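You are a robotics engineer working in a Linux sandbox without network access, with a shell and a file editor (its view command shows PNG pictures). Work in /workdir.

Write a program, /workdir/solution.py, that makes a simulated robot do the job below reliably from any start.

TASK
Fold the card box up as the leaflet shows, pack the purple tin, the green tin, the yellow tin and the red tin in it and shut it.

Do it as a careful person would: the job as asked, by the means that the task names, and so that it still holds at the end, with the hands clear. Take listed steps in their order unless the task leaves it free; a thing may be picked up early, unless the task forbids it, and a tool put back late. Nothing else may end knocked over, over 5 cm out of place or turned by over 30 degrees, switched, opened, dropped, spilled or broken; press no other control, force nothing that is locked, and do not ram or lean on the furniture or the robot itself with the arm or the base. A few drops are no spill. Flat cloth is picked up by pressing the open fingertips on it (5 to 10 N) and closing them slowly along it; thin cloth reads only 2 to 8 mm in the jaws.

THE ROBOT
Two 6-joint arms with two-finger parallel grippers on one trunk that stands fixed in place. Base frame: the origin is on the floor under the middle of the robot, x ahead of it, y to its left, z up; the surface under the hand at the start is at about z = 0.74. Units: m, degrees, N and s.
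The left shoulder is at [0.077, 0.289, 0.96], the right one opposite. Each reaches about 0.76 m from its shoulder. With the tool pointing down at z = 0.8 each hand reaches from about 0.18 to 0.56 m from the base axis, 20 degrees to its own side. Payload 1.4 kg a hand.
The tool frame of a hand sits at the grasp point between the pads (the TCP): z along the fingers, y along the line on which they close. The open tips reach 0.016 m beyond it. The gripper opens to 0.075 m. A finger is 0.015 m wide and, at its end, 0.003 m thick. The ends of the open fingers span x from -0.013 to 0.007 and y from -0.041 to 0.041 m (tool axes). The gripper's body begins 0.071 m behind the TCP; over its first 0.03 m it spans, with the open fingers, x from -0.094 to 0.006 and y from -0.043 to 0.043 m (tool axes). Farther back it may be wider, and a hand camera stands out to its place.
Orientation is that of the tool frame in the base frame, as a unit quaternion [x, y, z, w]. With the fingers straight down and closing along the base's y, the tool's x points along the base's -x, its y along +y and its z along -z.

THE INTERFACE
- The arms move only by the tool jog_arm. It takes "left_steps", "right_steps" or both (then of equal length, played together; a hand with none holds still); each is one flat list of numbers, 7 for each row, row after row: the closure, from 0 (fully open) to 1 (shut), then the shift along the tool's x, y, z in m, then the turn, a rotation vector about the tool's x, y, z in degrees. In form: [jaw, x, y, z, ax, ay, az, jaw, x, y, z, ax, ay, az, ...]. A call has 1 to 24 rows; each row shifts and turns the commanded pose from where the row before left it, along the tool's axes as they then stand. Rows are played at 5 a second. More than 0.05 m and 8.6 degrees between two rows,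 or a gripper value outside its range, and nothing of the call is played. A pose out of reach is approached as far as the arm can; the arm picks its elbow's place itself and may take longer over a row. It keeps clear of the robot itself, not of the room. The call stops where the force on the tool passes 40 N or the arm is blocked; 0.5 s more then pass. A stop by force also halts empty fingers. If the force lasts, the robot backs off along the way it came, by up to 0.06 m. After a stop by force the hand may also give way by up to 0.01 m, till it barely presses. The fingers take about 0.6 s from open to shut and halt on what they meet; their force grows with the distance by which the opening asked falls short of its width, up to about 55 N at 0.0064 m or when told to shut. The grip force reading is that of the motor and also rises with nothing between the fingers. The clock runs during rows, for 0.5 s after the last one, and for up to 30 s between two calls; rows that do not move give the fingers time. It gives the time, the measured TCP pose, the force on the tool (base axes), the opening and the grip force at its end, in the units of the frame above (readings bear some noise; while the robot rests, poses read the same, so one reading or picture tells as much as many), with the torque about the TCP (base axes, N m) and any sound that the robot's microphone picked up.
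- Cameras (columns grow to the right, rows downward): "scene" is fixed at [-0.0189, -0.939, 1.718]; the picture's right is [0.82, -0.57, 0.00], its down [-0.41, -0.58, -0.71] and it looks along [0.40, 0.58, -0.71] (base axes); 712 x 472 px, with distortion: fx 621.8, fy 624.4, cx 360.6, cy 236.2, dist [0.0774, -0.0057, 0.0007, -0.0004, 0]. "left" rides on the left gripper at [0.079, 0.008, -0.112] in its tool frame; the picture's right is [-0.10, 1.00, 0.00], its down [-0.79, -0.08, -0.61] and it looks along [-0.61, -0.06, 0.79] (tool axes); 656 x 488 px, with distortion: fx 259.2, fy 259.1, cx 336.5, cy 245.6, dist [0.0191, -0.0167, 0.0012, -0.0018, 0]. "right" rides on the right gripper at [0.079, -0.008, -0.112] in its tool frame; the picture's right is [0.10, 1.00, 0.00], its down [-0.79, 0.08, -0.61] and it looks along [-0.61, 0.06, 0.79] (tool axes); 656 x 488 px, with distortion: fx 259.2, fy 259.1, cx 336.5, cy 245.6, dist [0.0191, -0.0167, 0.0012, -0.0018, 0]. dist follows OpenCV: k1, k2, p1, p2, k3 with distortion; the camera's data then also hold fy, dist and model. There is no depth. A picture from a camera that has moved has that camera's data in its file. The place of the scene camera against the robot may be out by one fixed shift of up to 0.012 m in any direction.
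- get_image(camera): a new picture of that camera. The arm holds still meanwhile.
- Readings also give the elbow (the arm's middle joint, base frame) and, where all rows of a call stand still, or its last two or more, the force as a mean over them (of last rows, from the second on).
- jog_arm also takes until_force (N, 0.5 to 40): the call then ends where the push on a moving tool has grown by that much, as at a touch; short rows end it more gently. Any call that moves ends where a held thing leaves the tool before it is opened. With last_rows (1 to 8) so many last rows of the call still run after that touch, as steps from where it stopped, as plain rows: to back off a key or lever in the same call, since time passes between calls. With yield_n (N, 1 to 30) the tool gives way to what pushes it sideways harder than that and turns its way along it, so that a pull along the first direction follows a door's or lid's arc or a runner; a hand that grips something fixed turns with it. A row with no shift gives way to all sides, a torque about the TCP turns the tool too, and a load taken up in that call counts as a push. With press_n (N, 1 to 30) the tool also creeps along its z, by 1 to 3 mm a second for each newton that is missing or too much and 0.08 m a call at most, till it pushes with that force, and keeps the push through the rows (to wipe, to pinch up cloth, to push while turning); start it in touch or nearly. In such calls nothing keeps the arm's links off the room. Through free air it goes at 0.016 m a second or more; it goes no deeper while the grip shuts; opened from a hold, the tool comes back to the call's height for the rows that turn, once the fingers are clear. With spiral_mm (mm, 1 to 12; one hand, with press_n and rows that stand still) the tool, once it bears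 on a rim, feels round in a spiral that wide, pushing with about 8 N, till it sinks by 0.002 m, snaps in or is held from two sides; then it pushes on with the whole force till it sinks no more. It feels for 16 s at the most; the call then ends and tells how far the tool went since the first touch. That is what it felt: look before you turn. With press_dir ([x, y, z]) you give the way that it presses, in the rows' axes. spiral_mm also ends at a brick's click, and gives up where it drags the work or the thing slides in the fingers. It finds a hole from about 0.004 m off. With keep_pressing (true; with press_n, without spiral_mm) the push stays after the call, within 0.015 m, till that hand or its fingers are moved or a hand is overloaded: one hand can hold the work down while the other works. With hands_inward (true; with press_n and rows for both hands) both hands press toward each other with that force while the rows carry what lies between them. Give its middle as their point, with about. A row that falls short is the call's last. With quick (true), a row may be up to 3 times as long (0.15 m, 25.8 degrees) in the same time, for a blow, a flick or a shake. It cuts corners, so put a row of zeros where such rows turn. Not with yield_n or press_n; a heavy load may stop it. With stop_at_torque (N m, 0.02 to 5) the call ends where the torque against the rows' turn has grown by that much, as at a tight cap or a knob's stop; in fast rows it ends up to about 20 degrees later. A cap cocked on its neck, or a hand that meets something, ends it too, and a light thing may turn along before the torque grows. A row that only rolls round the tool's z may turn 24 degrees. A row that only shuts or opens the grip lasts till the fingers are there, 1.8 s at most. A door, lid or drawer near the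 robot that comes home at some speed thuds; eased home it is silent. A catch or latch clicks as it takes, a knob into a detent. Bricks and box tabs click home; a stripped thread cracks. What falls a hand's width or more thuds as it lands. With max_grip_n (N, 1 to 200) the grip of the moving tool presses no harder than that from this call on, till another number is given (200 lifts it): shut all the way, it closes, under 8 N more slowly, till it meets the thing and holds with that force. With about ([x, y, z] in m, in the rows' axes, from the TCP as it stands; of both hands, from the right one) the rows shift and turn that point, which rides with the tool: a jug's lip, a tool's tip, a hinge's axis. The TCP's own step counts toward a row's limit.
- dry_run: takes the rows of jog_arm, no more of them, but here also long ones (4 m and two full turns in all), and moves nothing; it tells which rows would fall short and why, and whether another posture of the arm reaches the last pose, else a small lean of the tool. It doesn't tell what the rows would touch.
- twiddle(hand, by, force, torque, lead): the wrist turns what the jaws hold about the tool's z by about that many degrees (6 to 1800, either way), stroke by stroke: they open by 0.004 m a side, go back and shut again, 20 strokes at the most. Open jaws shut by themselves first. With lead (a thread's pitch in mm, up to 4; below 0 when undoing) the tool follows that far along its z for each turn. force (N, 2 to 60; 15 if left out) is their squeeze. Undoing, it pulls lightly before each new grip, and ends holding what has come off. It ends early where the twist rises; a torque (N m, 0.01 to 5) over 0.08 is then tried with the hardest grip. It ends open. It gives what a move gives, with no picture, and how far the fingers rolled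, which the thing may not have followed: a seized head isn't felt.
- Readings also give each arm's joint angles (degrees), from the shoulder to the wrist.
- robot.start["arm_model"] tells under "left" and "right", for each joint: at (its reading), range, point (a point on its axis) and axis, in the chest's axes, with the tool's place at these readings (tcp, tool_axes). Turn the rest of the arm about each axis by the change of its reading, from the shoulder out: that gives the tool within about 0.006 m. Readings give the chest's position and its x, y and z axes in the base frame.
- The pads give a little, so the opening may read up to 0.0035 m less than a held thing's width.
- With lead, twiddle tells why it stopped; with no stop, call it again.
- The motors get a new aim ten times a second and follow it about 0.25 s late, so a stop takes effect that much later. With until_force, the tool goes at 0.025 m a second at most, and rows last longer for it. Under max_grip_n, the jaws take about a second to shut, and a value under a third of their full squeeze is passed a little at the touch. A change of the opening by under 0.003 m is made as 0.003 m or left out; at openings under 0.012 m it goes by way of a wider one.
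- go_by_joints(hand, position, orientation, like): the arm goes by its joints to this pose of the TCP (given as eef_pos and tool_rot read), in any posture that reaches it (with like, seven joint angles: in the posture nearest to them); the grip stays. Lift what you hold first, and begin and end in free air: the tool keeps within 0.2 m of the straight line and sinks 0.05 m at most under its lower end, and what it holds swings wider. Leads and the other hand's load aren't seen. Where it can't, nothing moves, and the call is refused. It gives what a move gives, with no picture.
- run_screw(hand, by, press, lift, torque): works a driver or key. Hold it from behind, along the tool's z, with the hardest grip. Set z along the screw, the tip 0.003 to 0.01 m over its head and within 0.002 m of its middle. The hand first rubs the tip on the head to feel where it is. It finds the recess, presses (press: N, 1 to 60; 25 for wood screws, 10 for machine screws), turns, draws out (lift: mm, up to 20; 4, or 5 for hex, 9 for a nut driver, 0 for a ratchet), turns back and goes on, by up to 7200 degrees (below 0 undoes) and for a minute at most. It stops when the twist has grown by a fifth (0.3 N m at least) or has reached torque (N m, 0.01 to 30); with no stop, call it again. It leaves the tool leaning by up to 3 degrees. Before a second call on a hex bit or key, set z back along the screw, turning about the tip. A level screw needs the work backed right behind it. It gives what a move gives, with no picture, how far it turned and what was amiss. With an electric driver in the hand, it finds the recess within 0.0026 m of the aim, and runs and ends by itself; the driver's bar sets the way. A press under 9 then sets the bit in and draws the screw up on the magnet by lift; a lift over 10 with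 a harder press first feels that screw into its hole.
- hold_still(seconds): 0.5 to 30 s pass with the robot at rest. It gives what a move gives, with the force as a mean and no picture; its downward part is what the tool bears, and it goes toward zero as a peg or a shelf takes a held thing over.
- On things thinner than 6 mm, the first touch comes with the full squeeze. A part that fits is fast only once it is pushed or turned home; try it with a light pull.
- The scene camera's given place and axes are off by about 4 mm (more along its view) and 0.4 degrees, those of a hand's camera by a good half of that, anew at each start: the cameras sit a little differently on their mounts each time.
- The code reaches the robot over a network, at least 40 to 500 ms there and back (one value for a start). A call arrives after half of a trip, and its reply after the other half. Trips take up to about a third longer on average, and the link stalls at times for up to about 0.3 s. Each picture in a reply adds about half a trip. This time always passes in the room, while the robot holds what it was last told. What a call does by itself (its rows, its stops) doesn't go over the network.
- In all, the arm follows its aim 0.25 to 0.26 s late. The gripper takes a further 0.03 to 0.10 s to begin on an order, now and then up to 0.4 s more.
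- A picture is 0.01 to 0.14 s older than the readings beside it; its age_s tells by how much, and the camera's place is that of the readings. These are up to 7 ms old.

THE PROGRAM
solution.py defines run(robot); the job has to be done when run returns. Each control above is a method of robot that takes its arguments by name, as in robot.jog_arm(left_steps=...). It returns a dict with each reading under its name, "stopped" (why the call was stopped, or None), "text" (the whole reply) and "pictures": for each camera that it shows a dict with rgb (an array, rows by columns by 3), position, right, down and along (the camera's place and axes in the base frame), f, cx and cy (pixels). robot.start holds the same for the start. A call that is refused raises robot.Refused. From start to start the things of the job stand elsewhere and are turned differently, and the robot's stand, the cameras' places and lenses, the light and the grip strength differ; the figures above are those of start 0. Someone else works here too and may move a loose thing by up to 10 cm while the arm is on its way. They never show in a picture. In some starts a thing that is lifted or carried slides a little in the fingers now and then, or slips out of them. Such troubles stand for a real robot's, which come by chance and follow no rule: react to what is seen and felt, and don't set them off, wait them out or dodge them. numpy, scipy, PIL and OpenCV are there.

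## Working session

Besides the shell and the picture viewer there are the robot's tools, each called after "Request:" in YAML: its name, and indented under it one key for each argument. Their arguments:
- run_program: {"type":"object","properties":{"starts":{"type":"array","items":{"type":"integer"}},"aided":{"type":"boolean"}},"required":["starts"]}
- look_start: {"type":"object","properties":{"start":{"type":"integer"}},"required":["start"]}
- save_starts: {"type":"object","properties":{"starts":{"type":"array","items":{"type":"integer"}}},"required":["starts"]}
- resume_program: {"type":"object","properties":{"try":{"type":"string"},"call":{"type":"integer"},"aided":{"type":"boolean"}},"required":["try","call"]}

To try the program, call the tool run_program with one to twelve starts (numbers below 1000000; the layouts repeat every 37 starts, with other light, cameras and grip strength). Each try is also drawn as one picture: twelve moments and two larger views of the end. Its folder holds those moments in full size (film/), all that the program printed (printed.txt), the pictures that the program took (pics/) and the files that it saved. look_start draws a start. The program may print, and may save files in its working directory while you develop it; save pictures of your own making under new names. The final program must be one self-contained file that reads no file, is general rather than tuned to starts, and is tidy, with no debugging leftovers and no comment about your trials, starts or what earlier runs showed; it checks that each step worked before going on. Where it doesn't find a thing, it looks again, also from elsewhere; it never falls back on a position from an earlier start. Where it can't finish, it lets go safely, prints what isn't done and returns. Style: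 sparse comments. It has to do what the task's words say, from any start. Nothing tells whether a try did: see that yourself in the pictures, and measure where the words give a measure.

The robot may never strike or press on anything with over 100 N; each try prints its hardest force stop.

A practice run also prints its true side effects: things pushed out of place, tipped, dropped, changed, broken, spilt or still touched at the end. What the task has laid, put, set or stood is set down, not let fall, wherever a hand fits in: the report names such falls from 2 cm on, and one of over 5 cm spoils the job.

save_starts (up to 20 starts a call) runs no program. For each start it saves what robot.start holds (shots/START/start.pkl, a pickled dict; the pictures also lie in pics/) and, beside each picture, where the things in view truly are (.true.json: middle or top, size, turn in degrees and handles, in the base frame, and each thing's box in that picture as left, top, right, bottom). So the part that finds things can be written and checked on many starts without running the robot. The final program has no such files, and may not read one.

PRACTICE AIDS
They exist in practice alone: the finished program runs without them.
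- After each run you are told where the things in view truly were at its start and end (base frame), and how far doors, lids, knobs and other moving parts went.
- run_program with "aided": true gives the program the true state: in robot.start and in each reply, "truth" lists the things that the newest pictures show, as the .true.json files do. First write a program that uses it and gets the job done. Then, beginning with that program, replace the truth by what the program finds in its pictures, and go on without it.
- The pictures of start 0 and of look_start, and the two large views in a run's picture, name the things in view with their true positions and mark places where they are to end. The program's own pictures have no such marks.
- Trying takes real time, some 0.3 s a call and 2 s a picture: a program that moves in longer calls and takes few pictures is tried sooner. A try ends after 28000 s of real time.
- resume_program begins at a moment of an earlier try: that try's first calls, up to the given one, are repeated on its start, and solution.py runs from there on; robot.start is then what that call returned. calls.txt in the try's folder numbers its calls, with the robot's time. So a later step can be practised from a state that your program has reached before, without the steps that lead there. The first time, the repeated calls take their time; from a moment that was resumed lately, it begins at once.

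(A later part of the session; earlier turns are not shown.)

```bash
cd /workdir && cat src/f_acts.py
```

```text
def toe(R):
    """The lowest point of the shut fingertips, in the tool's frame."""
    return np.stack(np.broadcast_arrays(-0.5 + 7.5 * np.clip(-R[..., 2, 0] / 0.09, -1, 1), 0, 16), -1)


def table_of(rows, stage):
    """The columns of a table, read between its rows."""
    return [np.interp(stage, np.arange(len(rows)), column) for column in np.transpose(rows)]


Task = namedtuple('Task', 'hand poses cost conditions')
HOLD_GAPE = 50.0
FLAT_PANELS = ('base', 'front', 'top', 'back', 'lid')
ROLL = ('front', 'top', 'inner', 'near front ear', 'far front ear')
SIDES = ('near side', 'far side')
LATCHED = dict(zip(ROLL + SIDES, (90, 93, 87, 90, 90, 90, 90)))
# For each kind of flap: where along its crease it is swept and at which leans of the tool; where the blank is pinned meanwhile.
UPRIGHT = [-15, -8, -3, 3, 10]
SWEEPS = {'side': ([-50, -30, -10], UPRIGHT, [-30, -10, 10], [-10, 15, 40, 60]), 'inner': ([-15, 15], [-28, -35, -20], [-30, 0, 30], [100, 110]),
          'wing': ([-25, -5, 15, 30], UPRIGHT, [-25, 0, 25], [-200, -180, -160]), 'tuck': ([-30, 0, 30], UPRIGHT, [-25, 0, 25], [-200, -180, -160])}
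# The front wall's three angles; then the tool's tilt, its opening, the fingertip's overlap and its push inward and up.
ROLLING = np.array([(0, 0, 0, 38, 0, 34, 0, 0), (0, 0, 0, 38, 0, 40, 2, 1), (4, 4, 52, 38, 0, 50, 5, 2.6), (26, 4, 52, 38, 0, 50, 5.2, 2),
                    (54, 4, 52, 38, 0, 50, 4.8, 0.3), (80, 4, 52, 38, 0, 50, 4.3, -1.5), (84, 4, 54, 39, 30, 40, 3.5, -1.5),
                    (87, 5, 63, 40, 48, 11, 3.2, -1.7), (88, 9, 72, 26, 45, 12, 1.8, -4), (88, 13, 89, 8, 41, 13, 0.8, -6),
                    (89, 18, 110, 0, 34, 13, 0.8, -7), (90, 40, 118, 0, 20, 15, 1, -4), (90, 58, 118, 0, 15, 10, 0, 0)], float)
# The back wall's and the lid's angles; the fingertip's place along the lid, its distance from it and its push; the tool's tilt.
SHUTTING = np.array([(0, 0, 205, 42, 0, 38), (0, 0, 160, 34, 0, 38), (50, 3, 135, 12, 0.5, 38), (68, 6, 115, 2, 1, 38), (84, 10, 95, 1, 1.5, 38),
                     (90, 28, 80, 1, 2.5, 38), (90, 47, 72, 0, 3, 34), (90, 69, 70, 0, 3.5, 25), (90, 81, 70, 0, 11, 20), (90, 93, 70, 0, 11, 10)], float)


class Hands(Lookout):
    """The single folds and moves. Each is planned for the box as it now lies, yields, and is carried out when resumed."""

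    def ground(self, name):
        """As the crease's frame, but on the underside of the card."""
        return self.box.but(dict(top=0, back=0, lid=0)).crease(name) @ shift(z=-CARD / 2)

    def holds(self, hand, xs, ys, push, box=None):
        """Ways to press on the blank with both fingertips."""
        x, y, roll, tilt = grid(xs, ys, np.arange(-180, 180, 30), [-55, -45, -35, -25, -12, 0, 12, 25, 35, 45, 55])
        R = self.box.pose @ shift(x, y, CARD) @ rz(roll) @ ry(tilt) @ DOWN
        conditions = dict(width=HOLD_GAPE, force=np.array([0, 0, -push]), point=toe(R), touch=FLAT_PANELS, box=box)
        return Task(hand, placed(R, toe(R)), abs(tilt) / 150 + 20 * ~self.on_table(R[..., :3, 3], 25), conditions)

    def extent(self, task, rows):
        """The arm's bulk along these rows of the task and above their start."""
        return np.concatenate([self.bulk(task.hand, task.poses[rows], **rows_of(task.conditions, rows, len(task.poses))),
                               self.bulk(task.hand, shift(z=28) @ task.poses[rows, :1], HOLD_GAPE)], 2)

    def pair(self, work, hold, what, lever=None):
        """The best way for one hand to work while the other holds."""
        work, hold = (task._replace(cost=self.shaken(task.cost)) for task in (work, hold))
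        scores = [self.rate(task.hand, task.poses, **task.conditions) for task in (work, hold)]
        a, b = shortlist(scores[0], work.cost, 240 // work.poses.shape[1]), shortlist(scores[1], hold.cost, 400)
        if len(a) == 0 or len(b) == 0:
            raise Unreachable(f'found no way for the {(hold if len(a) else work).hand} hand to {what}')
        gap = apart(self.extent(work, a), self.extent(hold, b))
        score = np.minimum(gap, np.minimum.outer(scores[0][a], scores[1][b]))
        cost = work.cost[a] + hold.cost[b].T + (lever(a, b) if lever else 0)
        i, j = np.unravel_index(np.argmax(merit(score, cost)), score.shape)
        self.planned(what, score[i, j], cost[i, j], 'work %.2f hold %.2f gap %.2f' % (scores[0][a[i]], scores[1][b[j]], gap[i, j]))  #d
        if score[i, j] < 0.05:
            raise Unreachable(f'found no room for both hands to {what}')
        self.merits.append(merit(score, cost)[i, j])
        return a[i], hold.poses[b[j], 0]

    def approach(self, hand, pose, width):
        self.go(hand, pose, width)
        self.busy[hand] = 'works'
        return self.look(hand)

    def press(self, hand, pose, push, point=TIP):
        arm = self.arms[hand]
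        self.land(hand, pose, point)
        pose = shift(*(apply(arm.pose, point) - apply(pose, point))) @ pose
        self.play(hand, [Step(pose, None, np.array([0, 0, -min(0.7 * push, 18)]), point)] * 3)
        self.keep(hand, push)

    def keep(self, hand, push):
        """Brings the push of a hand that presses down to this force."""
        arm = self.arms[hand]
        for _ in range(4):
            lack = np.clip(push + arm.force[2], -9, min(9, push + 8 + arm.step.force[2]))
            if abs(lack) > 2:
                self.play(hand, [arm.step._replace(force=arm.step.force - [0, 0, lack])] * 3)

    def hold(self, hand, pose, push, side=np.zeros(3), height=25):
        arm = self.arms[hand]
        self.go(hand, shift(z=height) @ pose, HOLD_GAPE)
        self.busy[hand] = 'holds'
        self.press(hand, pose, push, toe(pose))
        if side.any():
            self.play(hand, [arm.step._replace(force=arm.step.force + side)])
        print('  hold', hand, apply(inv(self.box.pose) @ arm.pose, toe(pose)).round(), 'tilt %.0f' % np.degrees(np.arccos(-pose[2, 2])), arm.force.round())  #d

    def let_go(self, hand, rise=30):
        arm = self.arms[hand]
        self.busy.pop(hand, None)
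        self.play(hand, [Step(arm.goal)] + [Step(T) for T in between(arm.goal, shift(z=rise) @ arm.goal)])

    def pry(self, name):
        """Starts a flat flap off the table: one fingertip presses behind the crease, the other pad turns the edge up."""
        G, length, touch = self.ground(name), LENGTHS[name], family(name) + (PANELS[name].parent, 'front')
        spots, leans = ([-15, 0, 15], [27, 32, 37]) if name == 'inner' else ([-25, 0, 25], [17, 22, 27, 32][:3 + (name in SIDES)])
        v, facing, cant, most = grid(spots, [-1, 1], [-25, -12, 0, 12, 25], leans)
        lean = np.linspace(0, 1, 3) * (most + 3) - 3
        R = G @ shift(length - 69, v, CARD) @ ry(-lean) @ rx(cant) @ rz(90 * facing) @ DOWN
        heel = toe(R[:, :1]) + facing[..., None] * [0, 40, 0]
        cost = abs(cant) / 60 + (max(leans) - most) / 30 + abs(v) / 500 + 20 * ~self.on_table((G @ shift(length, v))[..., :3, 3], 16)
        hand, i = self.choose(HANDS, placed(R, heel), GAPE, cost, 'start the ' + name, touch=touch, force=along(G, -np.array([0, 5, 5]), 0, -28), point=heel)
        arm, v, facing, cant, most, corner = self.arms[hand], v[i, 0], facing[i, 0], cant[i, 0], most[i, 0], heel[i, 0] * [1, 0, 1]
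        yield
        self.park(OTHER[hand])
        print('  v', v, 'facing', facing, 'cant', cant, 'most', most)  #d

        def inner(width):
            return corner + [0, facing * (width / 2 + 2.5), 0]

        def at(u, z, lean, point):
            return placed(G @ shift(u, v, z) @ ry(-lean) @ rx(cant) @ rz(90 * facing) @ DOWN, point)

        def bear(leans, width, gape, **options):
            self.play(hand, [Step(at(u, CARD, lean, inner(width)), gape, along(G, *force), inner(width)) for lean in leans], **options)

        outer = corner - [0, facing * GAPE / 2, 0]
        G = self.approach(hand, at(length + 8, 30, -3.5, outer), GAPE) @ G
        G = shift(z=self.land(hand, at(length + 8, 0, -3.5, outer), outer)) @ G
        u, v = apply(inv(G) @ arm.pose, inner(GAPE))[:2]
        force = np.array([0, 0, -20.0])
        for _ in range(2):
            bear([-2.8] * 3, GAPE, GAPE)
            force[2] -= np.clip(31 + arm.force[2], -10, 10)
        # The outer tip drags on the table till the hand leans enough. Each new limit makes the jaws take up their slack.
        widths = []  #d
        for n, lean in enumerate(np.r_[-2.8, -2.7:2.5:0.45]):
            before = arm.width
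            bear([lean] * 5, min(length - u, GAPE), 0, max_grip_n=11 + n % 2)
            widths.append(arm.width)  #d
            if before - 0.8 < arm.width < length - u - 1.5:
                break
        widths.append(0)  #d
        for n, lean in enumerate(np.arange(lean + 4.5, most + 2.4, 5)):
            before, force[0] = arm.width, -np.clip(lean + 2, 0, 5)
            force[2] -= 0.5 * np.clip(31 + arm.force[2], -6, 4) if lean < 14 else -2
            bear([lean - 3.3, lean - 1.6, lean, lean], arm.width, 0, max_grip_n=(11.5 if lean < 14 else 9.3) + n % 2 * 0.3)
            widths.append(arm.width)  #d
            if arm.width < before - 9:
                self.setbacks += lean < 20
                break
        print('  u %.1f' % u, np.round(widths), self.state('scene'))  #d
        u, t = apply(inv(G) @ arm.pose, inner(arm.width))[0], np.linspace(0, 1, 9)[1:]
        easing = zip(lean * (1 - t) + 8 * t, np.interp(t, (0, 0.5), (arm.width, GAPE)), 0.7 * force * np.c_[(1 - t) ** 2, 0 * t, 1 - t * t])
        steps = [Step(at(u, CARD, lean, inner(width)), width, along(G, *push), inner(width)) for lean, width, push in easing]
        self.play(hand, steps + [Step(at(u, 30, 8, inner(GAPE)))] * 2, max_grip_n=200)

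    def sweep(self, name, most):
        """One hand sweeps a started flap over while the other pins the panel that it hangs on."""
        hand, length, parent, G = 'left' if name == 'inner' else 'right', LENGTHS[name], PANELS[name].parent, self.ground(name)
        rest, high, s = self.box.angles[name], 0.6 * length, np.sign(PANELS[name].hinge[0])

        def face(angle, r=length):
            return np.array([r * cos(angle) + 1.5 * sin(angle), 1.5 + r * sin(angle) - 1.5 * cos(angle)])

        # The fingertip's distance from the crease and its height; its push inward and down.
        low = np.clip(face(rest)[1] - 16, 2, high)
        under = face(rest)[1] - low
        way = [(face(rest)[0] + 12, low, 0, 0)] + [(face(rest)[0] + 1, low, push, 0) for push in (1, 3, 4.5)]
        way += [(*(face(a) + [2, -under]), 5, 0) for a in np.arange(rest + 6, 75, 6) if face(a)[1] - under < high]
        way += [(u, high, 5, 0) for u in np.arange(way[-1][0] - 7, -0.05 * length, -7)]
        way += [(*face(a, min(0.74 * length, high / sin(a))), 5.5 * sin(a), -6 * cos(a)) for a in np.linspace(106, most, 2 + int((most - 106) / 10))]
        way = np.array(way)

        def eased(rest):
            """A crease that has been bent before resists only by degrees."""
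            return np.clip((atan(way[:, 1], way[:, 0]) - rest) / 50, 0.15, 1)[:, None]

        way[:, 2:] *= eased(rest) if rest > 45 else 1
        back = [(u, z, 0.4 * push, 0) for u, z, push, _ in way[:3:-1] if u < 8] + [(15, high + 3, 0, 0), (25, 45, 0, 0), (25, 70, 0, 0)]
        spots, leans, xs, ys = SWEEPS[name.split()[-1]]
        v, facing, lean, cant, wide = grid((s or 1) * np.array(spots), [-1, 1], leans, [-35, -20, -10, 0, 10, 20, 35], [0, 1])
        R = ry(-lean) @ rx(cant) @ rz(90 * facing) @ DOWN

        def steps(rows, i=slice(None)):
            u, z, push, down = np.transpose(rows)
            gape = wide[i] * np.interp(u, (-30, 0, 35), (30, 48, GAPE))
            nose = toe(G @ R[i]) + (facing[i] * np.where(wide[i], -gape / 2, 3))[..., None] * [0, 1, 0]
            return placed(G @ shift(u, v[i], z) @ R[i], nose), gape, along(G, -push, 0, -down), nose

        poses, gape, force, nose = steps(way[[0, 3, np.argmin(abs(way[:, 0] - 8)), -1]])
        conditions = dict(width=gape, force=force, point=nose, touch=family(name) + (parent,), box=self.box.but({name: np.array([rest, rest, 80, most])}))
        cost = (cant / 40) ** 2 + abs(lean - leans[0]) / 60 - 0.15 * wide + 9 * wide * (np.minimum(low - GAPE * sin(lean), way[-1, 1] - 30 * sin(lean)) < 6)
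        hold = self.holds(OTHER[hand], (s or 1) * np.array(xs), ys, 25, self.box.but({name: np.array([rest, 90, most])}))
        spot = apply(inv(G) @ hold.poses[:, 0], TIP)
        i, pose = self.pair(Task(hand, poses, cost, conditions), hold, 'fold the ' + name, lambda a, b: abs(v[a] - spot[b, 1]) / 200 - spot[b, 0] / 400)
        yield
        print('  v', v[i], 'facing', facing[i], 'lean', lean[i], 'cant', cant[i], 'wide', wide[i])  #d
        G = self.approach(hand, shift(z=35) @ poses[i, 0], gape[i, 0]) @ G
        self.hold(OTHER[hand], pose, 25, along(G, 2, 0, 0))
        there, home = ([Step(*step) for step in zip(*steps(rows, i))] for rows in (way, back))
        self.play(hand, [Step(shift(z=z) @ there[0].pose) for z in (16, 6)] + there[:5])
        bias = self.follow(hand, there[5:] + there[-1:] * 2)
        print('  over', self.state('scene'))  #d
        # A crease that has been worked hard springs back less.
        again = [step._replace(force=share * step.force + share ** 3 * bias) for step, share in zip(there, eased(85))][-6:]
        again += [again[-1]._replace(force=again[-1].force + along(G, 0, 0, -5))] * 4
        arm = self.arms[hand]
        for stroke in [home[:6] + again] * 2 * (parent == 'base') + [home]:
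            if apply(inv(G) @ arm.pose, there[-1].point)[0] < way[-1, 0] - 15:
                print('  slipped over')  #d
                self.move(hand, shift(z=60) @ arm.pose)
                break
            self.play(hand, stroke)
            if stroke is not home: print('  worked', self.state('scene'), arm.force.round(), bias.round(), apply(inv(G) @ arm.pose, there[-1].point).round(1))  #d
        self.let_go(OTHER[hand])

    def fold_ear(self, name, most):
        """One finger sweeps the ear round while the other stays outside the side; the jaws then close on both."""
        side, front = PANELS[name].parent, 'front' in name
        hand, rest = 'left' if front else 'right', self.box.angles[name]
        box = self.box.but({side: max(self.box.angles[side], 85)})
        E = box.crease(name)
        inward = -np.sign(E[2, 1])
        H = E @ rx(90 * inward)
        angles = np.r_[rest - 24, rest - 12, np.linspace(rest, most, 17)]
        x = 42 * cos(angles) + 1.5 * sin(angles)
        y = 42 * sin(angles) - 1.5 * cos(angles) - np.interp(angles, (70, 100), (5, 0))
        gape = np.maximum(y + np.interp(angles, (118, 142), (25, 2.5)), 14)
        tilt, swing, cant = grid([30, 36, 42, 50], [-24, -12, 0, 12, 24], [-10, 0, 10])
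        point = np.stack(np.broadcast_arrays(-8, -inward * gape / 2, 16), -1)
        poses = placed(H @ shift(x, inward * y, 0) @ rz(swing * np.interp(angles, (60, 130), (1, 0.3))) @ rx(cant) @ ori(180, tilt, 180), point)
        push = np.interp(angles, (rest - 12, rest + 10, max(100, rest + 11), 140), (0, 0.8, 0.8, 0))
< truncated lines 234-281 >
...     bias = self.follow(hand, steps[:18])
        # Pushed too far in, the wall would swing the ears into the inner wall's way. Pressing them down takes force.
        bias = self.follow(hand, steps[18:32], bias, [0, 0, 0.15])
        self.follow(hand, [step for step in steps[32:] for _ in range(2)], bias, [0, 0, 0.7], 22)
        self.play(hand, [steps[-1]._replace(width=0)] * 5, max_grip_n=14)
        print('  rolled w %.1f' % self.arms[hand].width, self.state('right'))  #d
        if not 4 < self.arms[hand].width < 20:
            raise Trouble('the front wall is not between the fingers')
        loose, self.heard = self.box.angles, ''
        self.box.angles = loose | LATCHED | dict(top=60, inner=120)
        try:
            self.let_go('right')
            self.latch(self.box.pose @ inv(before) @ press)
        finally:
            self.box.angles = loose | (LATCHED if 'click' in self.heard else dict(front=45, top=30, inner=60))

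    def ridge(self):
        """Ways to press on the front wall's top."""
        v, facing, swing, tilt, cant = grid([-55, -40, -25, 25, 40, 55], [-1, 1], [-40, -20, 0, 20, 40], [-25, -12, 0], np.arange(-45, 46, 15))
        R = self.ground('front') @ shift(-5, v, np.array([58, 85])) @ ry(tilt) @ rx(cant) @ rz(90 + 90 * facing + swing) @ DOWN
        conditions = dict(width=0, force=np.array([(0, 0, -34), (0, 0, 0)]), touch=ROLL, box=self.box.but(dict(front=90, top=60, inner=120)))
        return Task('right', placed(R, TIP), abs(tilt) / 80 + abs(cant) / 250 + abs(swing) / 150 + abs(v) / 400, conditions)

    def latch(self, pose):
        """The right hand presses on the wall's top while the left one, which pinches it, draws the tabs down into their slots."""
        left, right = self.arms['left'], self.arms['right']
        self.press('right', self.approach('right', shift(z=25) @ pose, 0) @ pose, 34)
        print('  pressed', apply(inv(self.ground('front')) @ right.pose, TIP).round(1), right.force.round(), self.heard, self.state('right'))  #d
        pinch = left.goal
        for depth, pull in ((3, 8), (6, 13), (9, 14)):
            if self.heard.count('click') < 2:
                self.play('left', [Step(shift(z=-depth) @ pinch, 0, np.array([0, 0, -pull]))] * 3)
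                print('  down', depth, 'w %.1f' % left.width, left.force.round(), right.force.round(), self.heard)  #d
                self.keep('right', 34)
        for grip in (4, 7, 10):
            if self.heard.count('click') < 2:
                self.play('left', [Step(shift(z=-5) @ pinch, 18)] * 4 * (grip == 4) + [Step(shift(z=-5) @ pinch, 0)] * 7, max_grip_n=grip)
                print('  light', grip, 'w %.1f' % left.width, right.force.round(), self.heard, self.state('right'))  #d
        pinch = left.pose
        self.play('left', [Step(pinch)] * 2)
        if self.heard.count('click') > 1:
            print('  clicked', self.state('right'))  #d
            # The tabs catch before the top lies flat, which takes both hands.
            ridge = shift(*along(self.box.pose, 0, -2, TABLE + 55 - apply(pinch, TIP)[2])) @ pinch
            self.play('left', [Step(pinch, 25)] * 3, max_grip_n=200)
            self.move('left', shift(z=14) @ ridge)
            self.play('left', [Step(left.goal, 0)] * 3)
            with suppress(Trouble):
                self.press('left', ridge, 22)
            print('  both', apply(inv(self.ground('front')) @ left.pose, TIP).round(1), left.force.round(), right.force.round(), self.state('right'))  #d
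        self.play('left', [Step(left.goal, 30)] * 3, max_grip_n=200)
        self.let_go('left', 60 if apply(left.pose, TIP)[2] < TABLE + 45 else 25)
        self.let_go('right')

    def tipped(self, angle):
        G = self.box.crease('back')
        return Box(G @ ry(angle) @ inv(G) @ self.box.pose, self.box.angles | {'back': angle})

    def fold_back(self):
        """The right hand pins the lid while a left fingertip tips the tray up onto its back wall."""
        hand, arm, rest = 'left', self.arms['left'], self.box.angles['back']
        angles = np.r_[rest, rest, rest, np.linspace(rest, 90, 21)]
        off, push = np.r_[14, 6, 0, np.zeros(21)], np.r_[0, 0, 3, np.full(21, 6.0)]
        trays = self.tipped(angles).pose
        v, roll, first, last, cant = grid([-30, 0, 30], [-180, -135, -90, -45, 0], [25, 35, 45], [0, 20, 40], [-30, -15, 0, 15, 30])
        R = self.box.pose @ rx(-(first + (last - first) * angles / 90)) @ ry(cant) @ rz(roll) @ DOWN
        R[..., :3, 3] = (trays @ shift(v, WALL + 5 + off, 33))[..., :3, 3]
        poses, force = placed(R, TIP), along(trays, 0, -push, 0)
        key = [0, 3, 8, 13, 18, 23]
        work = Task(hand, poses[:, key], abs(cant) / 100 + abs(v) / 200 + abs(first - 45) / 100 + abs(last - 20) / 200 + abs(roll + 90) / 400,
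                    dict(width=0, force=force[key], box=self.tipped(angles[key]), touch=ROLL))
        i, pose = self.pair(work, self.holds('right', [-20, 0, 20], [-235, -210, -185], 26, self.tipped(90)), 'fold the back wall')
        yield
        print('  v', v[i], 'roll', roll[i], 'tilt', first[i], last[i], 'cant', cant[i])  #d
        poses = self.approach(hand, shift(z=35) @ poses[i, 0], 0) @ poses[i]
        self.hold('right', pose, 26, along(self.box.pose, 0, 2, 0), 25 + 140 * sin(rest))
        self.move(hand, poses[0])
        self.play(hand, [Step(poses[k], 0, 0.8 * force[k]) for k in (1, 2, 3, 3, 3)])
        felt, meant = (norm(apply(inv(self.box.crease('back')) @ T, TIP)[::2]) for T in (arm.pose, poses[3]))
        print('  wall %.1f' % (felt - meant), self.tips())  #d
        poses = shift(*along(trays, 0, felt - meant, 0).T) @ poses
        steps = [Step(T, 0, f) for T, f in zip(poses, force)]
        self.follow(hand, steps[4:])
        print('  over', self.state('scene'))  #d
        self.play(hand, [step._replace(force=step.force * k / 12) for k, step in list(enumerate(steps[11:]))[::-1]])
        self.move(hand, shift(*along(trays[11], 0, 25, 0)) @ poses[11])
        self.let_go('right', 130)
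        over = shift(*along(trays, 0, -8, 26).T) @ poses
        self.move(hand, shift(z=40) @ arm.goal)
        self.move(hand, over[14])
        self.play(hand, [Step(T) for T in over[14:2:-1]])
        self.let_go(hand, 40)

    def press_flat(self):
        """Lays the lid down again for its flaps to be folded."""
        lid = self.holds('right', [-20, 0, 20], [-235, -210, -185], 8, self.box.but({'back': 0}))
        i, pose = self.pair(lid, self.holds('left', [-30, 0, 30], [20, 50], 15), 'lay the lid flat')
        yield
        self.hold('left', pose, 15)
        self.hold('right', lid.poses[i, 0], 8, height=25 + 160 * np.tan(np.radians(self.box.angles['back'])))
        self.let_go('right', 60)
        self.let_go('left', 60)

    def carry(self, wall, B):
        """Slides the box to the pose B by a wall that stands."""
        boxes = Box(np.array([self.box.pose, B]), self.box.angles)
        G = boxes.crease(wall) @ shift(-3.3 * (wall == 'front'))
        v, facing, cant = grid([-45, -20, 0, 20, 45], [-1, 1], np.arange(-45, 46, 7.5))
        poses = placed(G @ shift(0, v, 28) @ rx(cant) @ rz(90 * facing) @ DOWN, TIP)
        hand, i = self.choose(HANDS, poses, 25, abs(cant) / 100 + abs(v) / 150, 'slide the box', box=boxes, touch=family(wall) + ROLL[3:], rise=45)
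        poses = poses[i]
        yield
        self.park(OTHER[hand])
        poses[0] = self.approach(hand, shift(z=45) @ poses[0], 40) @ poses[0]
        self.move(hand, poses[0], pace=15)
        self.play(hand, [Step(poses[0], 0)] * 6, max_grip_n=20)
        self.move(hand, poses[1], pace=10, rest=2)
        self.tins.update({colour: apply(B @ inv(self.box.pose), place) for colour, place in self.tins.items() if self.inside(place)})
        self.box.pose = B
        self.play(hand, [Step(poses[1], 35)] * 4, max_grip_n=200)
        self.let_go(hand, 45)

    def inside(self, place):
        return abs(apply(inv(self.box.pose), place)[:2]).max() < 62

    def spot(self, hand, colour, place):
        """Where the tin is in the hand's own reckoning, if it is near that place."""
        view = self.picture(hand)
        pose, score = locate([view], tin_shape(colour), shift(*place), (20, 20, 0), (4, 2))
        self.record('tin', hand, view, (colour, pose, score))  #d
        if score < 0.15:
            raise Trouble(f'the {colour} tin is not where it should be')
        return pose[:3, 3]

    def bring(self, colour, targets, costs):
        """Takes a tin to one of these places and sets it down."""
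        place = self.tins.pop(colour)
        target, roll, tilt, spin = grid(range(len(targets)), np.arange(-180, 180, 15), np.r_[-45, -36:37:12], np.arange(-90, 91, 30))
        ends = shift(*np.moveaxis(np.where([[True], [False]], place, targets[target]), -1, 0)) @ rz(yaw_of(self.box.pose))
        poses = ends @ placed(rz(roll + spin * np.array([1, 0])) @ shift(z=9) @ ry(tilt) @ DOWN, TIP)
        cost, gape = abs(tilt) / 80 + abs(spin) / 400 + costs[target], 66 if self.inside(place) else GAPE
        try:
            hand, i = self.choose(HANDS, poses, np.array([gape, 62]), cost, f'move the {colour} tin', rise=55)
        finally:
            self.tins[colour] = place
        arm, (start, end) = self.arms[hand], poses[i]
        yield
        self.park(OTHER[hand])
        print('  roll', roll[i], 'tilt', tilt[i], 'spin', spin[i])  #d
        self.go(hand, shift(z=55) @ start, gape)
        del self.tins[colour]
        start = shift(*(self.spot(hand, colour, place) - place)) @ start
        self.move(hand, start, pace=10, rest=3)
        self.play(hand, [Step(start, 0)] * 7, max_grip_n=25)
        if abs(arm.width - 2 * TIN_RADIUS) > 4:
            raise Trouble(f'missed the {colour} tin')
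        self.laden.add(hand)
        try:
            self.move(hand, shift(z=70) @ start, pace=15)
            self.go(hand, shift(z=67) @ end)
            print('  held w %.1f' % arm.width, self.state(hand))  #d
            if arm.width < 2 * TIN_RADIUS - 6:
                raise Trouble(f'the {colour} tin slipped')
            self.land(hand, end)
        except Trouble:
            if arm.width > 2 * TIN_RADIUS - 6:
                self.move(hand, shift(z=70) @ arm.goal, pace=15)
                self.go(hand, shift(z=70) @ start)
                self.land(hand, start)
            raise
        finally:
            self.laden.discard(hand)
        self.play(hand, [Step(arm.goal, 62)] * 4, max_grip_n=200)
        self.move(hand, shift(z=70) @ end, pace=15, rest=2)
        self.tins[colour] = self.spot(hand, colour, targets[target[i, 0]])

    def shut(self):
        """A right fingertip sweeps the lid over and holds it ajar while a left finger pushes the tuck flap in behind the front wall."""
        stage = np.arange(0, len(SHUTTING) - 0.9, 0.25)
        back, lid, r, off, push, tilt = table_of(np.maximum(SHUTTING, [self.box.angles['back'], self.box.angles['lid'], 0, 0, 0, 0]), stage)
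        box = self.box.but(dict(back=back, lid=lid))
        F = box.panel('lid')
        v, roll, most, cant = grid([-20, 0, 20], [0, 90, 180], [26, 32, 38], [-24, -12, 0, 12, 24])
        R = self.box.pose @ rx(np.minimum(tilt, most)) @ ry(cant) @ rz(roll) @ DOWN
        R[..., :3, 3] = (F @ shift(v, -137.7 - r, -off - 2 * (stage < 6)))[..., :3, 3]
        poses, force = placed(R, TIP), along(F, 0, 0, push)
        key = np.arange(0, len(stage), 4)
        work = Task('right', poses[:, key], abs(cant) / 100 + abs(v) / 200 + (38 - most) / 60,
                    dict(width=0, force=force[key], box=box.pick((slice(None), key)), touch=('lid', 'tuck')))
        # The left fingertip first backs the front wall and then pushes: its place, the tool's tilt, its force inward and up.
        y, z, tip, shove, lift = np.transpose([(89, 42, 45, 0.5, 0), (114, 59, 15, 0, 0), (109, 59, 15, 0.5, 0), (104, 59, 15, 1.5, 0.5),
                                               (99, 59, 15, 2.5, 1), (94, 59, 15, 3.2, 1.3), (89, 59, 15, 3.8, 1.5), (84, 59, 16, 4.3, 1.7),
                                               (79, 59, 17, 4.8, 2), (75, 59, 18, 5, 2)])
        u, facing, lean = grid([-20, 0, 20], [0, 180], [-24, -12, 0, 12, 24])
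        R = self.box.pose @ shift(u, y, z) @ rx(-tip) @ ry(lean) @ rz(facing) @ DOWN
        tucks, shove, key = placed(R, toe(R)), along(self.box.pose, 0, -shove, lift), [0, 1, 5, 9]
        ajar = self.box.but(dict(back=90, lid=69, tuck=np.array([60, 60, 75, 100])))
        conditions = dict(width=0, force=shove[key], box=ajar, touch=ROLL + ('lid', 'tuck'))
        i, pose = self.pair(work, Task('left', tucks[:, key], abs(u) / 100 + abs(lean) / 60, conditions), 'shut the lid')
        j = np.argmin(abs(tucks[:, 0] - pose).sum((1, 2)))
        yield
        print('  v', v[i], 'roll', roll[i], 'tilt', most[i], 'cant', cant[i], 'L', u[j], facing[j], lean[j])  #d
        poses = self.approach('right', shift(z=30) @ poses[i, 0], 0) @ poses[i]
        away = shift(*along(self.box.pose, 0, 25, 0))
        tucks = self.approach('left', shift(z=25) @ away @ pose, 0) @ tucks[j]
        self.move('left', away @ tucks[0])
        self.move('left', tucks[0], force=shove[0], pace=6)
        loose = self.box.angles
        try:
            self.follow('right', [Step(T, 0, f) for T, f in zip(poses[:29], force)])
            print('  swept', self.tips(), self.state('left'))  #d
            slid = apply(self.arms['left'].pose, TIP) - apply(tucks[0], TIP)
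            slid = shift(*along(self.box.pose, 0, slid @ self.box.pose[:3, 1] - 1, 0))
            self.box = Box(slid @ self.box.pose, loose | dict(back=90, lid=69))
            steps, tucks = ([Step(slid @ T, 0, f) for T, f in zip(*way)] for way in ((poses, force), (tucks, shove)))
            self.follow('right', steps[28:29] * 4)
            self.move('left', away @ tucks[0].pose)
            self.move('left', tucks[1].pose, rest=2)
            print('  ready', self.tips(), self.state('left'))  #d
            bias = np.zeros(3)
            for k in (2, 4, 6, 8):
                self.play('right', [steps[28]._replace(force=steps[28].force * (1 + k / 6))] * 2)
                bias = self.follow('left', tucks[k:k + 2], bias)
                print('  push', k, self.tips(), self.state('left'))  #d
            self.follow('left', tucks[-1:] * 6, bias)
            print('  pushed', self.tips(), self.state('left'))  #d
            self.follow('right', steps[29:33] + steps[32:33] * 2)
            print('  down', self.tips(), self.state('left'))  #d
            self.play('left', [step._replace(force=np.zeros(3)) for step in tucks[-3:0:-2]])
            print('  off', self.tips(), self.state('left'))  #d
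            self.follow('right', steps[33:] + steps[-1:] * 2)
            print('  home', self.tips(), self.state('left'))  #d
            self.let_go('right', 100)
        except Trouble:
            self.box.angles = loose | dict(back=30, lid=35)
            raise
```

```bash
cd /workdir && sed -n 228,284p src/f_acts.py
```

```text
        y = 42 * sin(angles) - 1.5 * cos(angles) - np.interp(angles, (70, 100), (5, 0))
        gape = np.maximum(y + np.interp(angles, (118, 142), (25, 2.5)), 14)
        tilt, swing, cant = grid([30, 36, 42, 50], [-24, -12, 0, 12, 24], [-10, 0, 10])
        point = np.stack(np.broadcast_arrays(-8, -inward * gape / 2, 16), -1)
        poses = placed(H @ shift(x, inward * y, 0) @ rz(swing * np.interp(angles, (60, 130), (1, 0.3))) @ rx(cant) @ ori(180, tilt, 180), point)
        push = np.interp(angles, (rest - 12, rest + 10, max(100, rest + 11), 140), (0, 0.8, 0.8, 0))
        force = along(H, -push * sin(angles), inward * push * cos(angles), 0)
        key = np.arange(0, len(angles), 3)
        conditions = dict(width=gape[key], force=force[key], point=point[key], touch=(name, side), box=box.but({name: np.maximum(angles[key], rest)}))
        cost = abs(tilt - 44) / 30 + abs(swing) / 60 + abs(cant) / 30
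        hold = self.holds(OTHER[hand], [-30, 0, 30], [-30, -65, -112] if front else [20, 50], 20)
        i, pose = self.pair(Task(hand, poses[:, key], cost, conditions), hold, 'fold the ' + name)
        yield
        print('  tilt', tilt[i], 'swing', swing[i], 'cant', cant[i])  #d
        fix = self.approach(hand, shift(z=45) @ poses[i, 0], gape[0])
        steps = [Step(*step) for step in zip(fix @ poses[i], gape, force, point)]
        self.hold(OTHER[hand], pose, 20)
        self.play(hand, [Step(shift(z=20) @ steps[0].pose), steps[0]])
        self.follow(hand, steps + steps[-1:])
        print('  over', self.state(hand))  #d
        back = [step._replace(force=np.zeros(3)) for step, angle in zip(steps, angles) if angle > 70][::-1]
        self.play(hand, back + [Step(shift(z=z) @ back[-1].pose) for z in (0, 20, 45)])
        self.let_go(OTHER[hand])

    def roll_front(self):
        """One finger rolls the front wall up and over the ears, then the other backs it from outside."""
        hand, G = 'left', self.ground('front')
        stage = np.arange(0.75, len(ROLLING) - 0.9, 0.25)
        *angles, tilt, gape, overlap, push, lift = table_of(ROLLING, stage)
        angles = [np.maximum(a, min(self.box.angles[name], most)) for name, a, most in zip(ROLL, angles, (0, 20, 60))]
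        edge = apply(inv(G) @ self.box.but(dict(zip(ROLL, angles))).panel('inner'), [0, 194.5, 0])
        heading = np.maximum(sum(angles), 102 - tilt)
        u = edge[:, 0] - overlap * cos(heading) + np.interp(heading, (150, 200), (3, 0)) + 12 * (stage < 1)
        z = np.maximum(edge[:, 2] - overlap * sin(heading), 5)
        v, facing, first, last = grid([-35, -15, 15, 35], [-1, 1], [-25, -12, 0, 12, 25], [-45, -34, -22, 0, 22, 34, 45])
        R = G @ shift(u, v, z) @ ry(tilt) @ rx(first + (last - first) * np.clip(1 + (stage - stage[-1]) / 1.5, 0, 1)) @ rz(90 * facing) @ DOWN
        point = (facing * gape / 2)[..., None] * [0, 1, 0] + TIP
        poses, force = placed(R, point), along(G, -push, 0, lift)
        key = np.arange(1, len(stage), 4)
        box = self.box.but({name: a[key] for name, a in zip(ROLL, angles)})
        roll = Task(hand, poses[:, key], abs(first) / 60 + abs(last) / 250 + abs(v) / 250,
                    dict(width=gape[key], force=force[key], point=point[:, key], box=box, touch=ROLL + ('base',)))
        cost = roll.cost + np.clip(1 - self.rate(hand, roll.poses, **roll.conditions), 0, None)[:, None] * 2
        i, press = self.pair(Task(hand, shift(z=np.array([0, 55])) @ poses[:, -1:], cost, dict(width=15, touch=ROLL + ('base',), box=box.pick((0, [-1])))), self.ridge(), 'press the tabs home')
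        same = (v == v[i]) & (facing == facing[i]) & (last == last[i])
        i, pose = self.pair(roll._replace(cost=roll.cost + 99 * ~same), self.holds('right', [-20, 0, 20], [-65, -50, -35], 25), 'fold the front wall')
        yield
        print('  v', v[i], 'facing', facing[i], 'cant', first[i], last[i])  #d
        before = self.box.pose
        poses = self.approach(hand, poses[i, 0] @ shift(z=-35), 0) @ poses[i]
        self.hold('right', pose, 25)
        steps = [Step(*step) for step in zip(poses, gape, force, point[i])]
        self.move(hand, poses[0], pace=12)
        bias = self.follow(hand, steps[:18])
        # Pushed too far in, the wall would swing the ears into the inner wall's way. Pressing them down takes force.
        bias = self.follow(hand, steps[18:32], bias, [0, 0, 0.15])
        self.follow(hand, [step for step in steps[32:] for _ in range(2)], bias, [0, 0, 0.7], 22)
```

```bash
cd /workdir && cat src/d_rig.py
```

```text
# Spread of what is calibrated: joint offsets, the camera's mount, the arm's foot.
CAL_SPREAD = np.r_[[3.5] * 6, [1.5] * 3, [0.23] * 3, [4] * 3, [0.57] * 3]
Step = namedtuple('Step', 'pose width force point', defaults=(None, np.zeros(3), TIP))


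class Arm:
    """One arm's readings, and the model that turns them into true poses."""

    def __init__(self, hand, reply):
        self.hand, self.cal = hand, np.zeros(18)
        self.sag, self.way = np.zeros(6), np.zeros(6)
        self.read(reply)
        self.resync()
        self.step, self.gape, self.astray = Step(self.command), GAPE, False
        self.lens = reply['pictures'][hand]
        self.mount = inv(self.command) @ camera_pose(self.lens)

    def read(self, reply):
        self.q = ik(self.hand, tool_pose(reply, self.hand))[0]
        self.force = -np.array(reply.get(self.hand + '_mean force', reply[self.hand + '_wrist_force']))
        self.width, self.posture = reply[self.hand + '_grip_width'] * 1000, reply[self.hand + '_joint angles']
        self.squeeze = reply[self.hand + '_gripper_force']  #d

    def resync(self):
        self.command, self.aim = fk(self.hand, self.q), self.q - self.sag

    def foot(self, cal):
        return shoulder(self.hand) @ twist(cal[12:]) @ inv(shoulder(self.hand))

    def true(self, q, cal=None):
        cal = self.cal if cal is None else cal
        return self.foot(cal) @ fk(self.hand, q + cal[:6])

    def camera(self, q, cal=None):
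        cal = self.cal if cal is None else cal
        return self.true(q, cal) @ self.mount @ twist(cal[6:12])

    def solve(self, T):
        q, slack = ik(self.hand, inv(self.foot(self.cal)) @ T)
        return q - self.cal[:6], slack

    def balls(self, q, width):
        return apply(self.foot(self.cal), balls(self.hand, q + self.cal[:6], width))

    @property
    def strain(self):
        return ik(self.hand, self.command)[0] - self.sag - self.q

    @property
    def links(self):
        """Joint angles with the flex that lies beyond the encoders."""
        return self.q - FLEX * (self.strain - np.clip(self.strain, -STICTION, STICTION))

    @property
    def pose(self):
        return self.true(self.links)

    @property
    def goal(self):
        return self.true(self.aim)

    def loaded(self, q, force, point):
        """The joint command under which the arm stands at q and exerts the force."""
        return q + self.sag + (1 + FLEX) * (compliance(self.hand, q, point) @ np.asarray(force, float)[..., None])[..., 0]

    def rows(self, step):
        q = self.solve(step.pose)[0]
        self.way = np.clip(self.way + (q - self.aim) / (0.5 * STICTION), -1, 1)
        self.step, self.aim, self.gape = step, q, self.gape if step.width is None else float(np.clip(step.width, 0, GAPE))
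        target = fk(self.hand, self.loaded(q, step.force, step.point) + 0.7 * self.way * STICTION)
        change = untwist(inv(self.command) @ target)
        rows = []
        for left in range(1 + int(max(norm(change[:3]) / 45, norm(change[3:]) / 8.4)), 0, -1):
            change = untwist(inv(self.command) @ target) / left
            self.command = self.command @ twist(change)
            rows.append([1 - self.gape / GAPE, *change[:3] / 1000, *change[3:]])
        return rows


def between(A, B, pace=25.0, point=TIP):
    """Poses that take a point of the tool along a straight line from A to B."""
    change = untwist(inv(A @ shift(*point)) @ B @ shift(*point))
    count = 1 + int(max(norm(change[:3]) / pace, norm(change[3:]) / 7))
    return [A @ shift(*point) @ twist(change * (i + 1) / count) @ shift(*-point) for i in range(count)]


def reach(q):
    return np.minimum(np.minimum(q - LOWEST, HIGHEST - q).min(-1) / 8, (q[..., 2] - FORE_BEND - 12) / 10)


def off_trunk(hand, q, width):
    centres, foot = balls(hand, q, width), Solid(shoulder(hand) @ shift(10, 0, -10), np.array([0, 0, 55]), 55)
    return (np.minimum(distance(BOARD, centres), np.where(FROM_TIP < 200, distance(foot, centres), np.inf)) - RADII - 7).min(-1) / 12


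def apart(ours, theirs):
    """The room between each of our ways and each of theirs."""
    radii = [np.resize(RADII[BULKY], bulk.shape[2]) for bulk in (ours, theirs)]
    gaps = [[(cdist(a[k], theirs[:, k].reshape(-1, 3)) - radii[0][:, None]).min(0).reshape(len(theirs), -1) for k in (0, 1)] for a in ours]
    return ((np.array(gaps) - radii[1]).min((1, 3)) - 3) / 20


def rows_of(conditions, rows, count):
    return {key: value[rows] if np.ndim(value) > 1 and len(value) == count else value for key, value in conditions.items()}


def merit(score, cost):
    return np.minimum(score, 1) + 0.2 * score - cost - 10 * (score < 0.1)


def shortlist(score, cost, count):
    order = np.argsort(-merit(score, np.ravel(cost)))
    return order[score[order] > 0.05][:count]


class Rig:
    """Both arms, what stands around them, and moves that keep clear of it."""

    def __init__(self, robot):
        self.robot = robot
        self.arms = {hand: Arm(hand, robot.start) for hand in HANDS}
        self.box, self.tins, self.fixtures = None, {}, dict(FIXTURES)
        self.heard, self.busy, self.laden, self.merits, self.setbacks = '', {}, set(), [], 0

    def call(self, name, **args):
        reply = getattr(self.robot, name)(**args)
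        if 'left_eef_pos' in reply:
            for arm in self.arms.values():
                arm.read(reply)
        self.heard += ''.join(line for line in reply.get('text', '').splitlines() if line.startswith('heard'))
        return reply

    def play(self, hand, steps, **options):
        """Card that slides out of the jaws stops a call, too, but does no harm."""
        arm = self.arms[hand]
        rows = [(i, row) for i, step in enumerate(steps) for row in arm.rows(step)]
        for first in range(0, len(rows), 24):
            reply = self.call('jog_arm', **{hand + '_steps': [x for _, row in rows[first:first + 24] for x in row]}, **options)
            if reply['stopped'] or 'out of reach' in reply['text']:
                print(' slid' if 'left the tool' in reply['text'] else 'STOP', hand, (reply['stopped'] or [l for l in reply['text'].split('\n') if 'out of reach' in l][0])[:20 if 'left the tool' in reply['text'] else 200])  #d
                if 'left the tool' not in reply['text']: self.stopped(hand, steps, rows, first, reply)  #d
                arm.resync()
                for each in self.arms.values():
                    each.astray = True
                slid = re.search(r'row (\d+).*left the tool', reply['stopped'] or '')
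                if slid and hand not in self.laden:
                    other = self.arms[OTHER[hand]]
                    if other.step.force[2] < -8 < other.force[2]:
                        print('  slack', other.force.round())  #d
                        other.resync()
                        self.play(other.hand, [other.step] * 3)
                    return self.play(hand, steps[rows[min(first + int(slid[1]), len(rows)) - 1][0]:], **options)
                raise Trouble(f'the {hand} arm was stopped')

    def move(self, hand, pose, width=None, force=np.zeros(3), point=TIP, pace=25.0, rest=1, **options):
        poses = between(self.arms[hand].goal, pose, pace, point)
        self.play(hand, [Step(T, width, force, point) for T in poses + [pose] * rest], **options)

    def rate(self, hand, poses, width, force=None, point=TIP, box=None, touch=(), rise=28):
        """For each row of poses, which is entered from above: 1 or more if all are in easy reach and well clear, below 0 if not possible."""
        arm = self.arms[hand]
        q, slack = arm.solve(poses)
        pushed, above = q if force is None else arm.loaded(q, force, point), arm.solve(shift(z=rise) @ poses[:, 0])[0]
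        score = np.minimum(np.min([reach(q), reach(pushed), np.minimum(slack / 10, 1.5)], (0, 2)), 0.1 + reach(above))
        live = score > 0
        if live.any():
            width = np.broadcast_to(width, slack.shape)[live]
            clear = self.clearance(arm.balls(q[live], width), (box or self.box).pick((live,)), touch)
            trunk = np.minimum(off_trunk(hand, pushed[live], width).min(-1), 0.1 + off_trunk(hand, above[live], width[:, 0]))
            score[live] = np.min([score[live], clear.min(-1), trunk], 0)
        return score

    def clearance(self, centres, box, touch):
        need = np.minimum(0.2 * FROM_TIP, 20)
        solids = self.fixtures | {name: tin_solid(place) for name, place in self.tins.items()} | box.solids()
        score = np.full(centres.shape[:-2], 1.5)
        for name, solid in solids.items():
            gap = np.where(REAL, distance(solid, centres) - RADII, np.inf)
            if name in touch:
                gap = np.where(ON_FINGER, np.inf, gap / need)
            elif name == 'table':
                gap = np.where(FROM_TIP > 15, gap / need, np.inf)
            else:
                gap = gap / (need + 4)
            score = np.minimum(score, gap.min(-1))
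        return score

    def bulk(self, hand, poses, width, force=None, point=TIP, **_):
        """For each row of poses, the arm's larger balls where they truly are and where the robot is told to put them."""
        arm = self.arms[hand]
        q = arm.solve(poses)[0]
        told = balls(hand, q if force is None else arm.loaded(q, force, point), width)
        return np.stack([arm.balls(q, width), told], 1)[..., BULKY, :].reshape(len(poses), 2, -1, 3)

    def room(self, hand, bulk):
        other = self.arms[OTHER[hand]]
        told = balls(other.hand, ik(other.hand, other.command)[0], other.width)
        return apart(bulk, np.array([[other.balls(other.links, other.width), told]])[..., BULKY, :])[:, 0]

    def shaken(self, cost):
        """After a setback, another of the good ways gets its turn."""
        return cost + 0.5 * bool(self.setbacks) * np.random.default_rng(self.setbacks).random(np.shape(cost))

    def choose(self, hands, poses, width, cost, what, **conditions):
        """The best of these hands and its best row of poses."""
        scores = np.array([self.rate(hand, poses, width, **conditions) for hand in hands])
        merits = merit(scores, np.ravel(self.shaken(cost)))
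        best = np.unravel_index(np.argmax(merits), merits.shape)
        self.planned(what, scores[best], np.ravel(cost)[best[1]], hands[best[0]])  #d
        if scores[best] < 0.05:
            raise Unreachable('found no way to ' + what)
        self.merits.append(merits[best])
        return hands[best[0]], best[1]

    def go(self, hand, pose, width=None):
        """Goes through free air; the other hand makes way if it has to."""
        other, way = OTHER[hand], self.route(hand, pose, width)
        if other not in self.busy and (way is None or self.room(hand, self.bulk(hand, np.array([way]), GAPE))[0] < 2):
            self.park(other)
            way = self.route(hand, pose, width)
        self.travel(hand, way, width)

    def park(self, hand):
        pose = shift(280, 330 * SIDE[hand], 960) @ DOWN
        if abs(untwist(inv(pose) @ self.arms[hand].goal)).max() > 15:
            self.travel(hand, self.route(hand, pose))

    def travel(self, hand, way, width=None):
        arm = self.arms[hand]
        if way is None:
            raise Trouble(f'found no way for the {hand} hand to move')
        self.play(hand, [Step(T, width) for T in way + way[-1:] * 2])
        if arm.astray or abs(arm.aim - arm.q).max() > 2:
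            print('  astray', hand, arm.astray, (arm.aim - arm.q).round(1))  #d
            # Rows are relative, so after a stop the commanded pose is set anew.
            with suppress(self.robot.Refused):
                quaternion = Rotation.from_matrix(arm.command[:3, :3]).as_quat()
                self.call('go_by_joints', hand=hand, position=list(arm.command[:3, 3] / 1000), orientation=list(quaternion), like=list(arm.posture))
                self.play(hand, [Step(way[-1])] * 2)
                arm.astray = False
            print('  astray', hand, arm.astray, (arm.aim - arm.q).round(1))  #d
        arm.sag = np.clip(arm.sag + 0.5 * (arm.aim - arm.q), -0.8, 0.8)

    def route(self, hand, pose, width=None):
        """The shortest clear way through raised, withdrawn and random poses, or None."""
        arm = self.arms[hand]
        width = max(arm.gape if width is None else width, arm.width)
        ends = np.array([arm.goal, pose])
        q = arm.solve(ends)[0]
        along_way, turned, x, y, z = np.random.default_rng(0).random((5, 70, 1))
        spots = arm.true(q[0] + (q[1] - q[0]) * np.clip(2 * turned[:, 0, None] - 0.5, 0, 1))
        spots[:, :3, 3] = ends[0, :3, 3] + (ends[1] - ends[0])[:3, 3] * along_way + np.c_[200 * x - 110, (260 * y - 40) * SIDE[hand], 170 * z]
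        near = [shift(z=d) @ ends for d in (30, 70, 130)] + [ends @ shift(z=-d) for d in (30, 70)]
        nodes = np.vstack([q, arm.solve(np.concatenate(near + [spots]))[0]])

        def margins(q):
            true = arm.balls(q, width)
            room = self.room(hand, np.stack([true, balls(hand, q, width)], 1)[..., BULKY, :])
            return np.min([reach(q), self.clearance(true, self.box, ()), off_trunk(hand, q, width), room - 0.2], 0)

        def span(a, b):
            return norm((a - b) * [7, 7, 6, 3, 3, 2], axis=-1)

        scores = margins(nodes)
        wanted = np.minimum(scores[:2], 0.8) - 0.1
        nodes = nodes[(scores > 0.5) | (np.arange(len(nodes)) < 2) | ((np.arange(len(nodes)) < 12) & (scores > wanted.min()))]
        cost, worst = span(nodes[:, None], nodes) + 40, {}
        for _ in range(80):
            before = dijkstra(cost, indices=1, return_predecessors=True)[1]
            path = [0]
            while path[-1] != 1:
                path.append(before[path[-1]])
            legs = [tuple(sorted(leg)) for leg in zip(path, path[1:])]
            if all(leg in worst for leg in legs):
                break
            for a, b in set(legs) - set(worst):
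                q = np.linspace(nodes[a], nodes[b], 3 + int(span(nodes[a], nodes[b]) / 18))
                need = np.minimum(0.8, (wanted + span(q[:, None], nodes[:2]) / 150).min(1))
                lack = np.maximum(need - margins(q), 0)
                worst[a, b] = lack.max()
                cost[a, b] = cost[b, a] = cost[a, b] + 3000 * lack.max() ** 2 + 100 * lack.sum()
        lack = max(worst.get(leg, 9) for leg in legs)
        if lack > 0.2: print('  route', hand, 'lack %.2f' % lack, wanted.round(2))  #d
        if lack > 0.6:
            return None
        way = []
        for a, b in zip(nodes[path], nodes[path[1:]]):
            way += list(arm.true(np.linspace(a, b, 1 + len(between(arm.true(a), arm.true(b), 35)))[1:]))
        return way

    def land(self, hand, pose, point=TIP):
        """Lowers the hand till it touches; tells how much higher than in the pose that was."""
        arm = self.arms[hand]
        self.move(hand, shift(z=7) @ pose, pace=7, rest=2)
        free, sag = arm.force[2], apply(arm.pose, point)[2] - apply(pose, point)[2] - 7
        for height in (3.5, 1.5, -0.5, -2.5, -5, -8, -12, -16):
            self.move(hand, shift(z=height) @ pose, rest=2)
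            found = apply(arm.pose, point)[2] - apply(pose, point)[2]
            # A leaning tool gives way before much force shows.
            if arm.force[2] < free - 3.5 or found - height > max(sag, 0) + 4.5:
                print('  land', hand, height, 'F %.1f -> %.1f' % (free, arm.force[2]), (apply(arm.pose, point) - apply(pose, point)).round(1), 'sag %.1f' % sag)  #d
                return found
        raise Trouble(f'the {hand} hand felt nothing under it')

    def follow(self, hand, steps, bias=np.zeros(3), gain=0.15, most=5):
        """Plays the steps two at a time, pushing harder or less as the soft wrist lags or leads."""
        arm = self.arms[hand]
        for k in range(0, len(steps), 2):
            part = [step._replace(force=step.force + bias) for step in steps[k:k + 2]]
            self.play(hand, part + part[-1:])
            lag = apply(part[-1].pose, part[-1].point) - apply(arm.pose, part[-1].point)
            bias = np.clip(bias + gain * lag, -most, most)
            self.trace(hand, k, part[-1], lag)  #d
            if norm(lag) > 20:
                raise Trouble(f'the {hand} hand is held up')
        return bias

    def withdraw(self):
        """Takes both hands off whatever they touch."""
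        for hand in sorted(HANDS, key=lambda hand: self.busy.get(hand) == 'holds'):
            arm = self.arms[hand]
            self.busy.pop(hand, None)
            with suppress(Trouble):
                self.play(hand, [Step(arm.pose, arm.width + 12)] * 3, max_grip_n=200)
            aside, up, back = np.array([(0, 40, 20), (0, 40, 0), (0, 20, 30), (0, 0, 45), (15, 25, 0), (40, 20, 0)]).T
            ways = shift(0, aside * SIDE[hand], up) @ arm.pose @ shift(z=-back)
            score = np.minimum(self.rate(hand, ways[:, None], arm.gape, rise=0), self.room(hand, self.bulk(hand, ways[:, None], arm.gape)))
            with suppress(Trouble):
                self.move(hand, ways[np.argmax(np.minimum(score, 0.5) - aside / 100)], pace=12)
```

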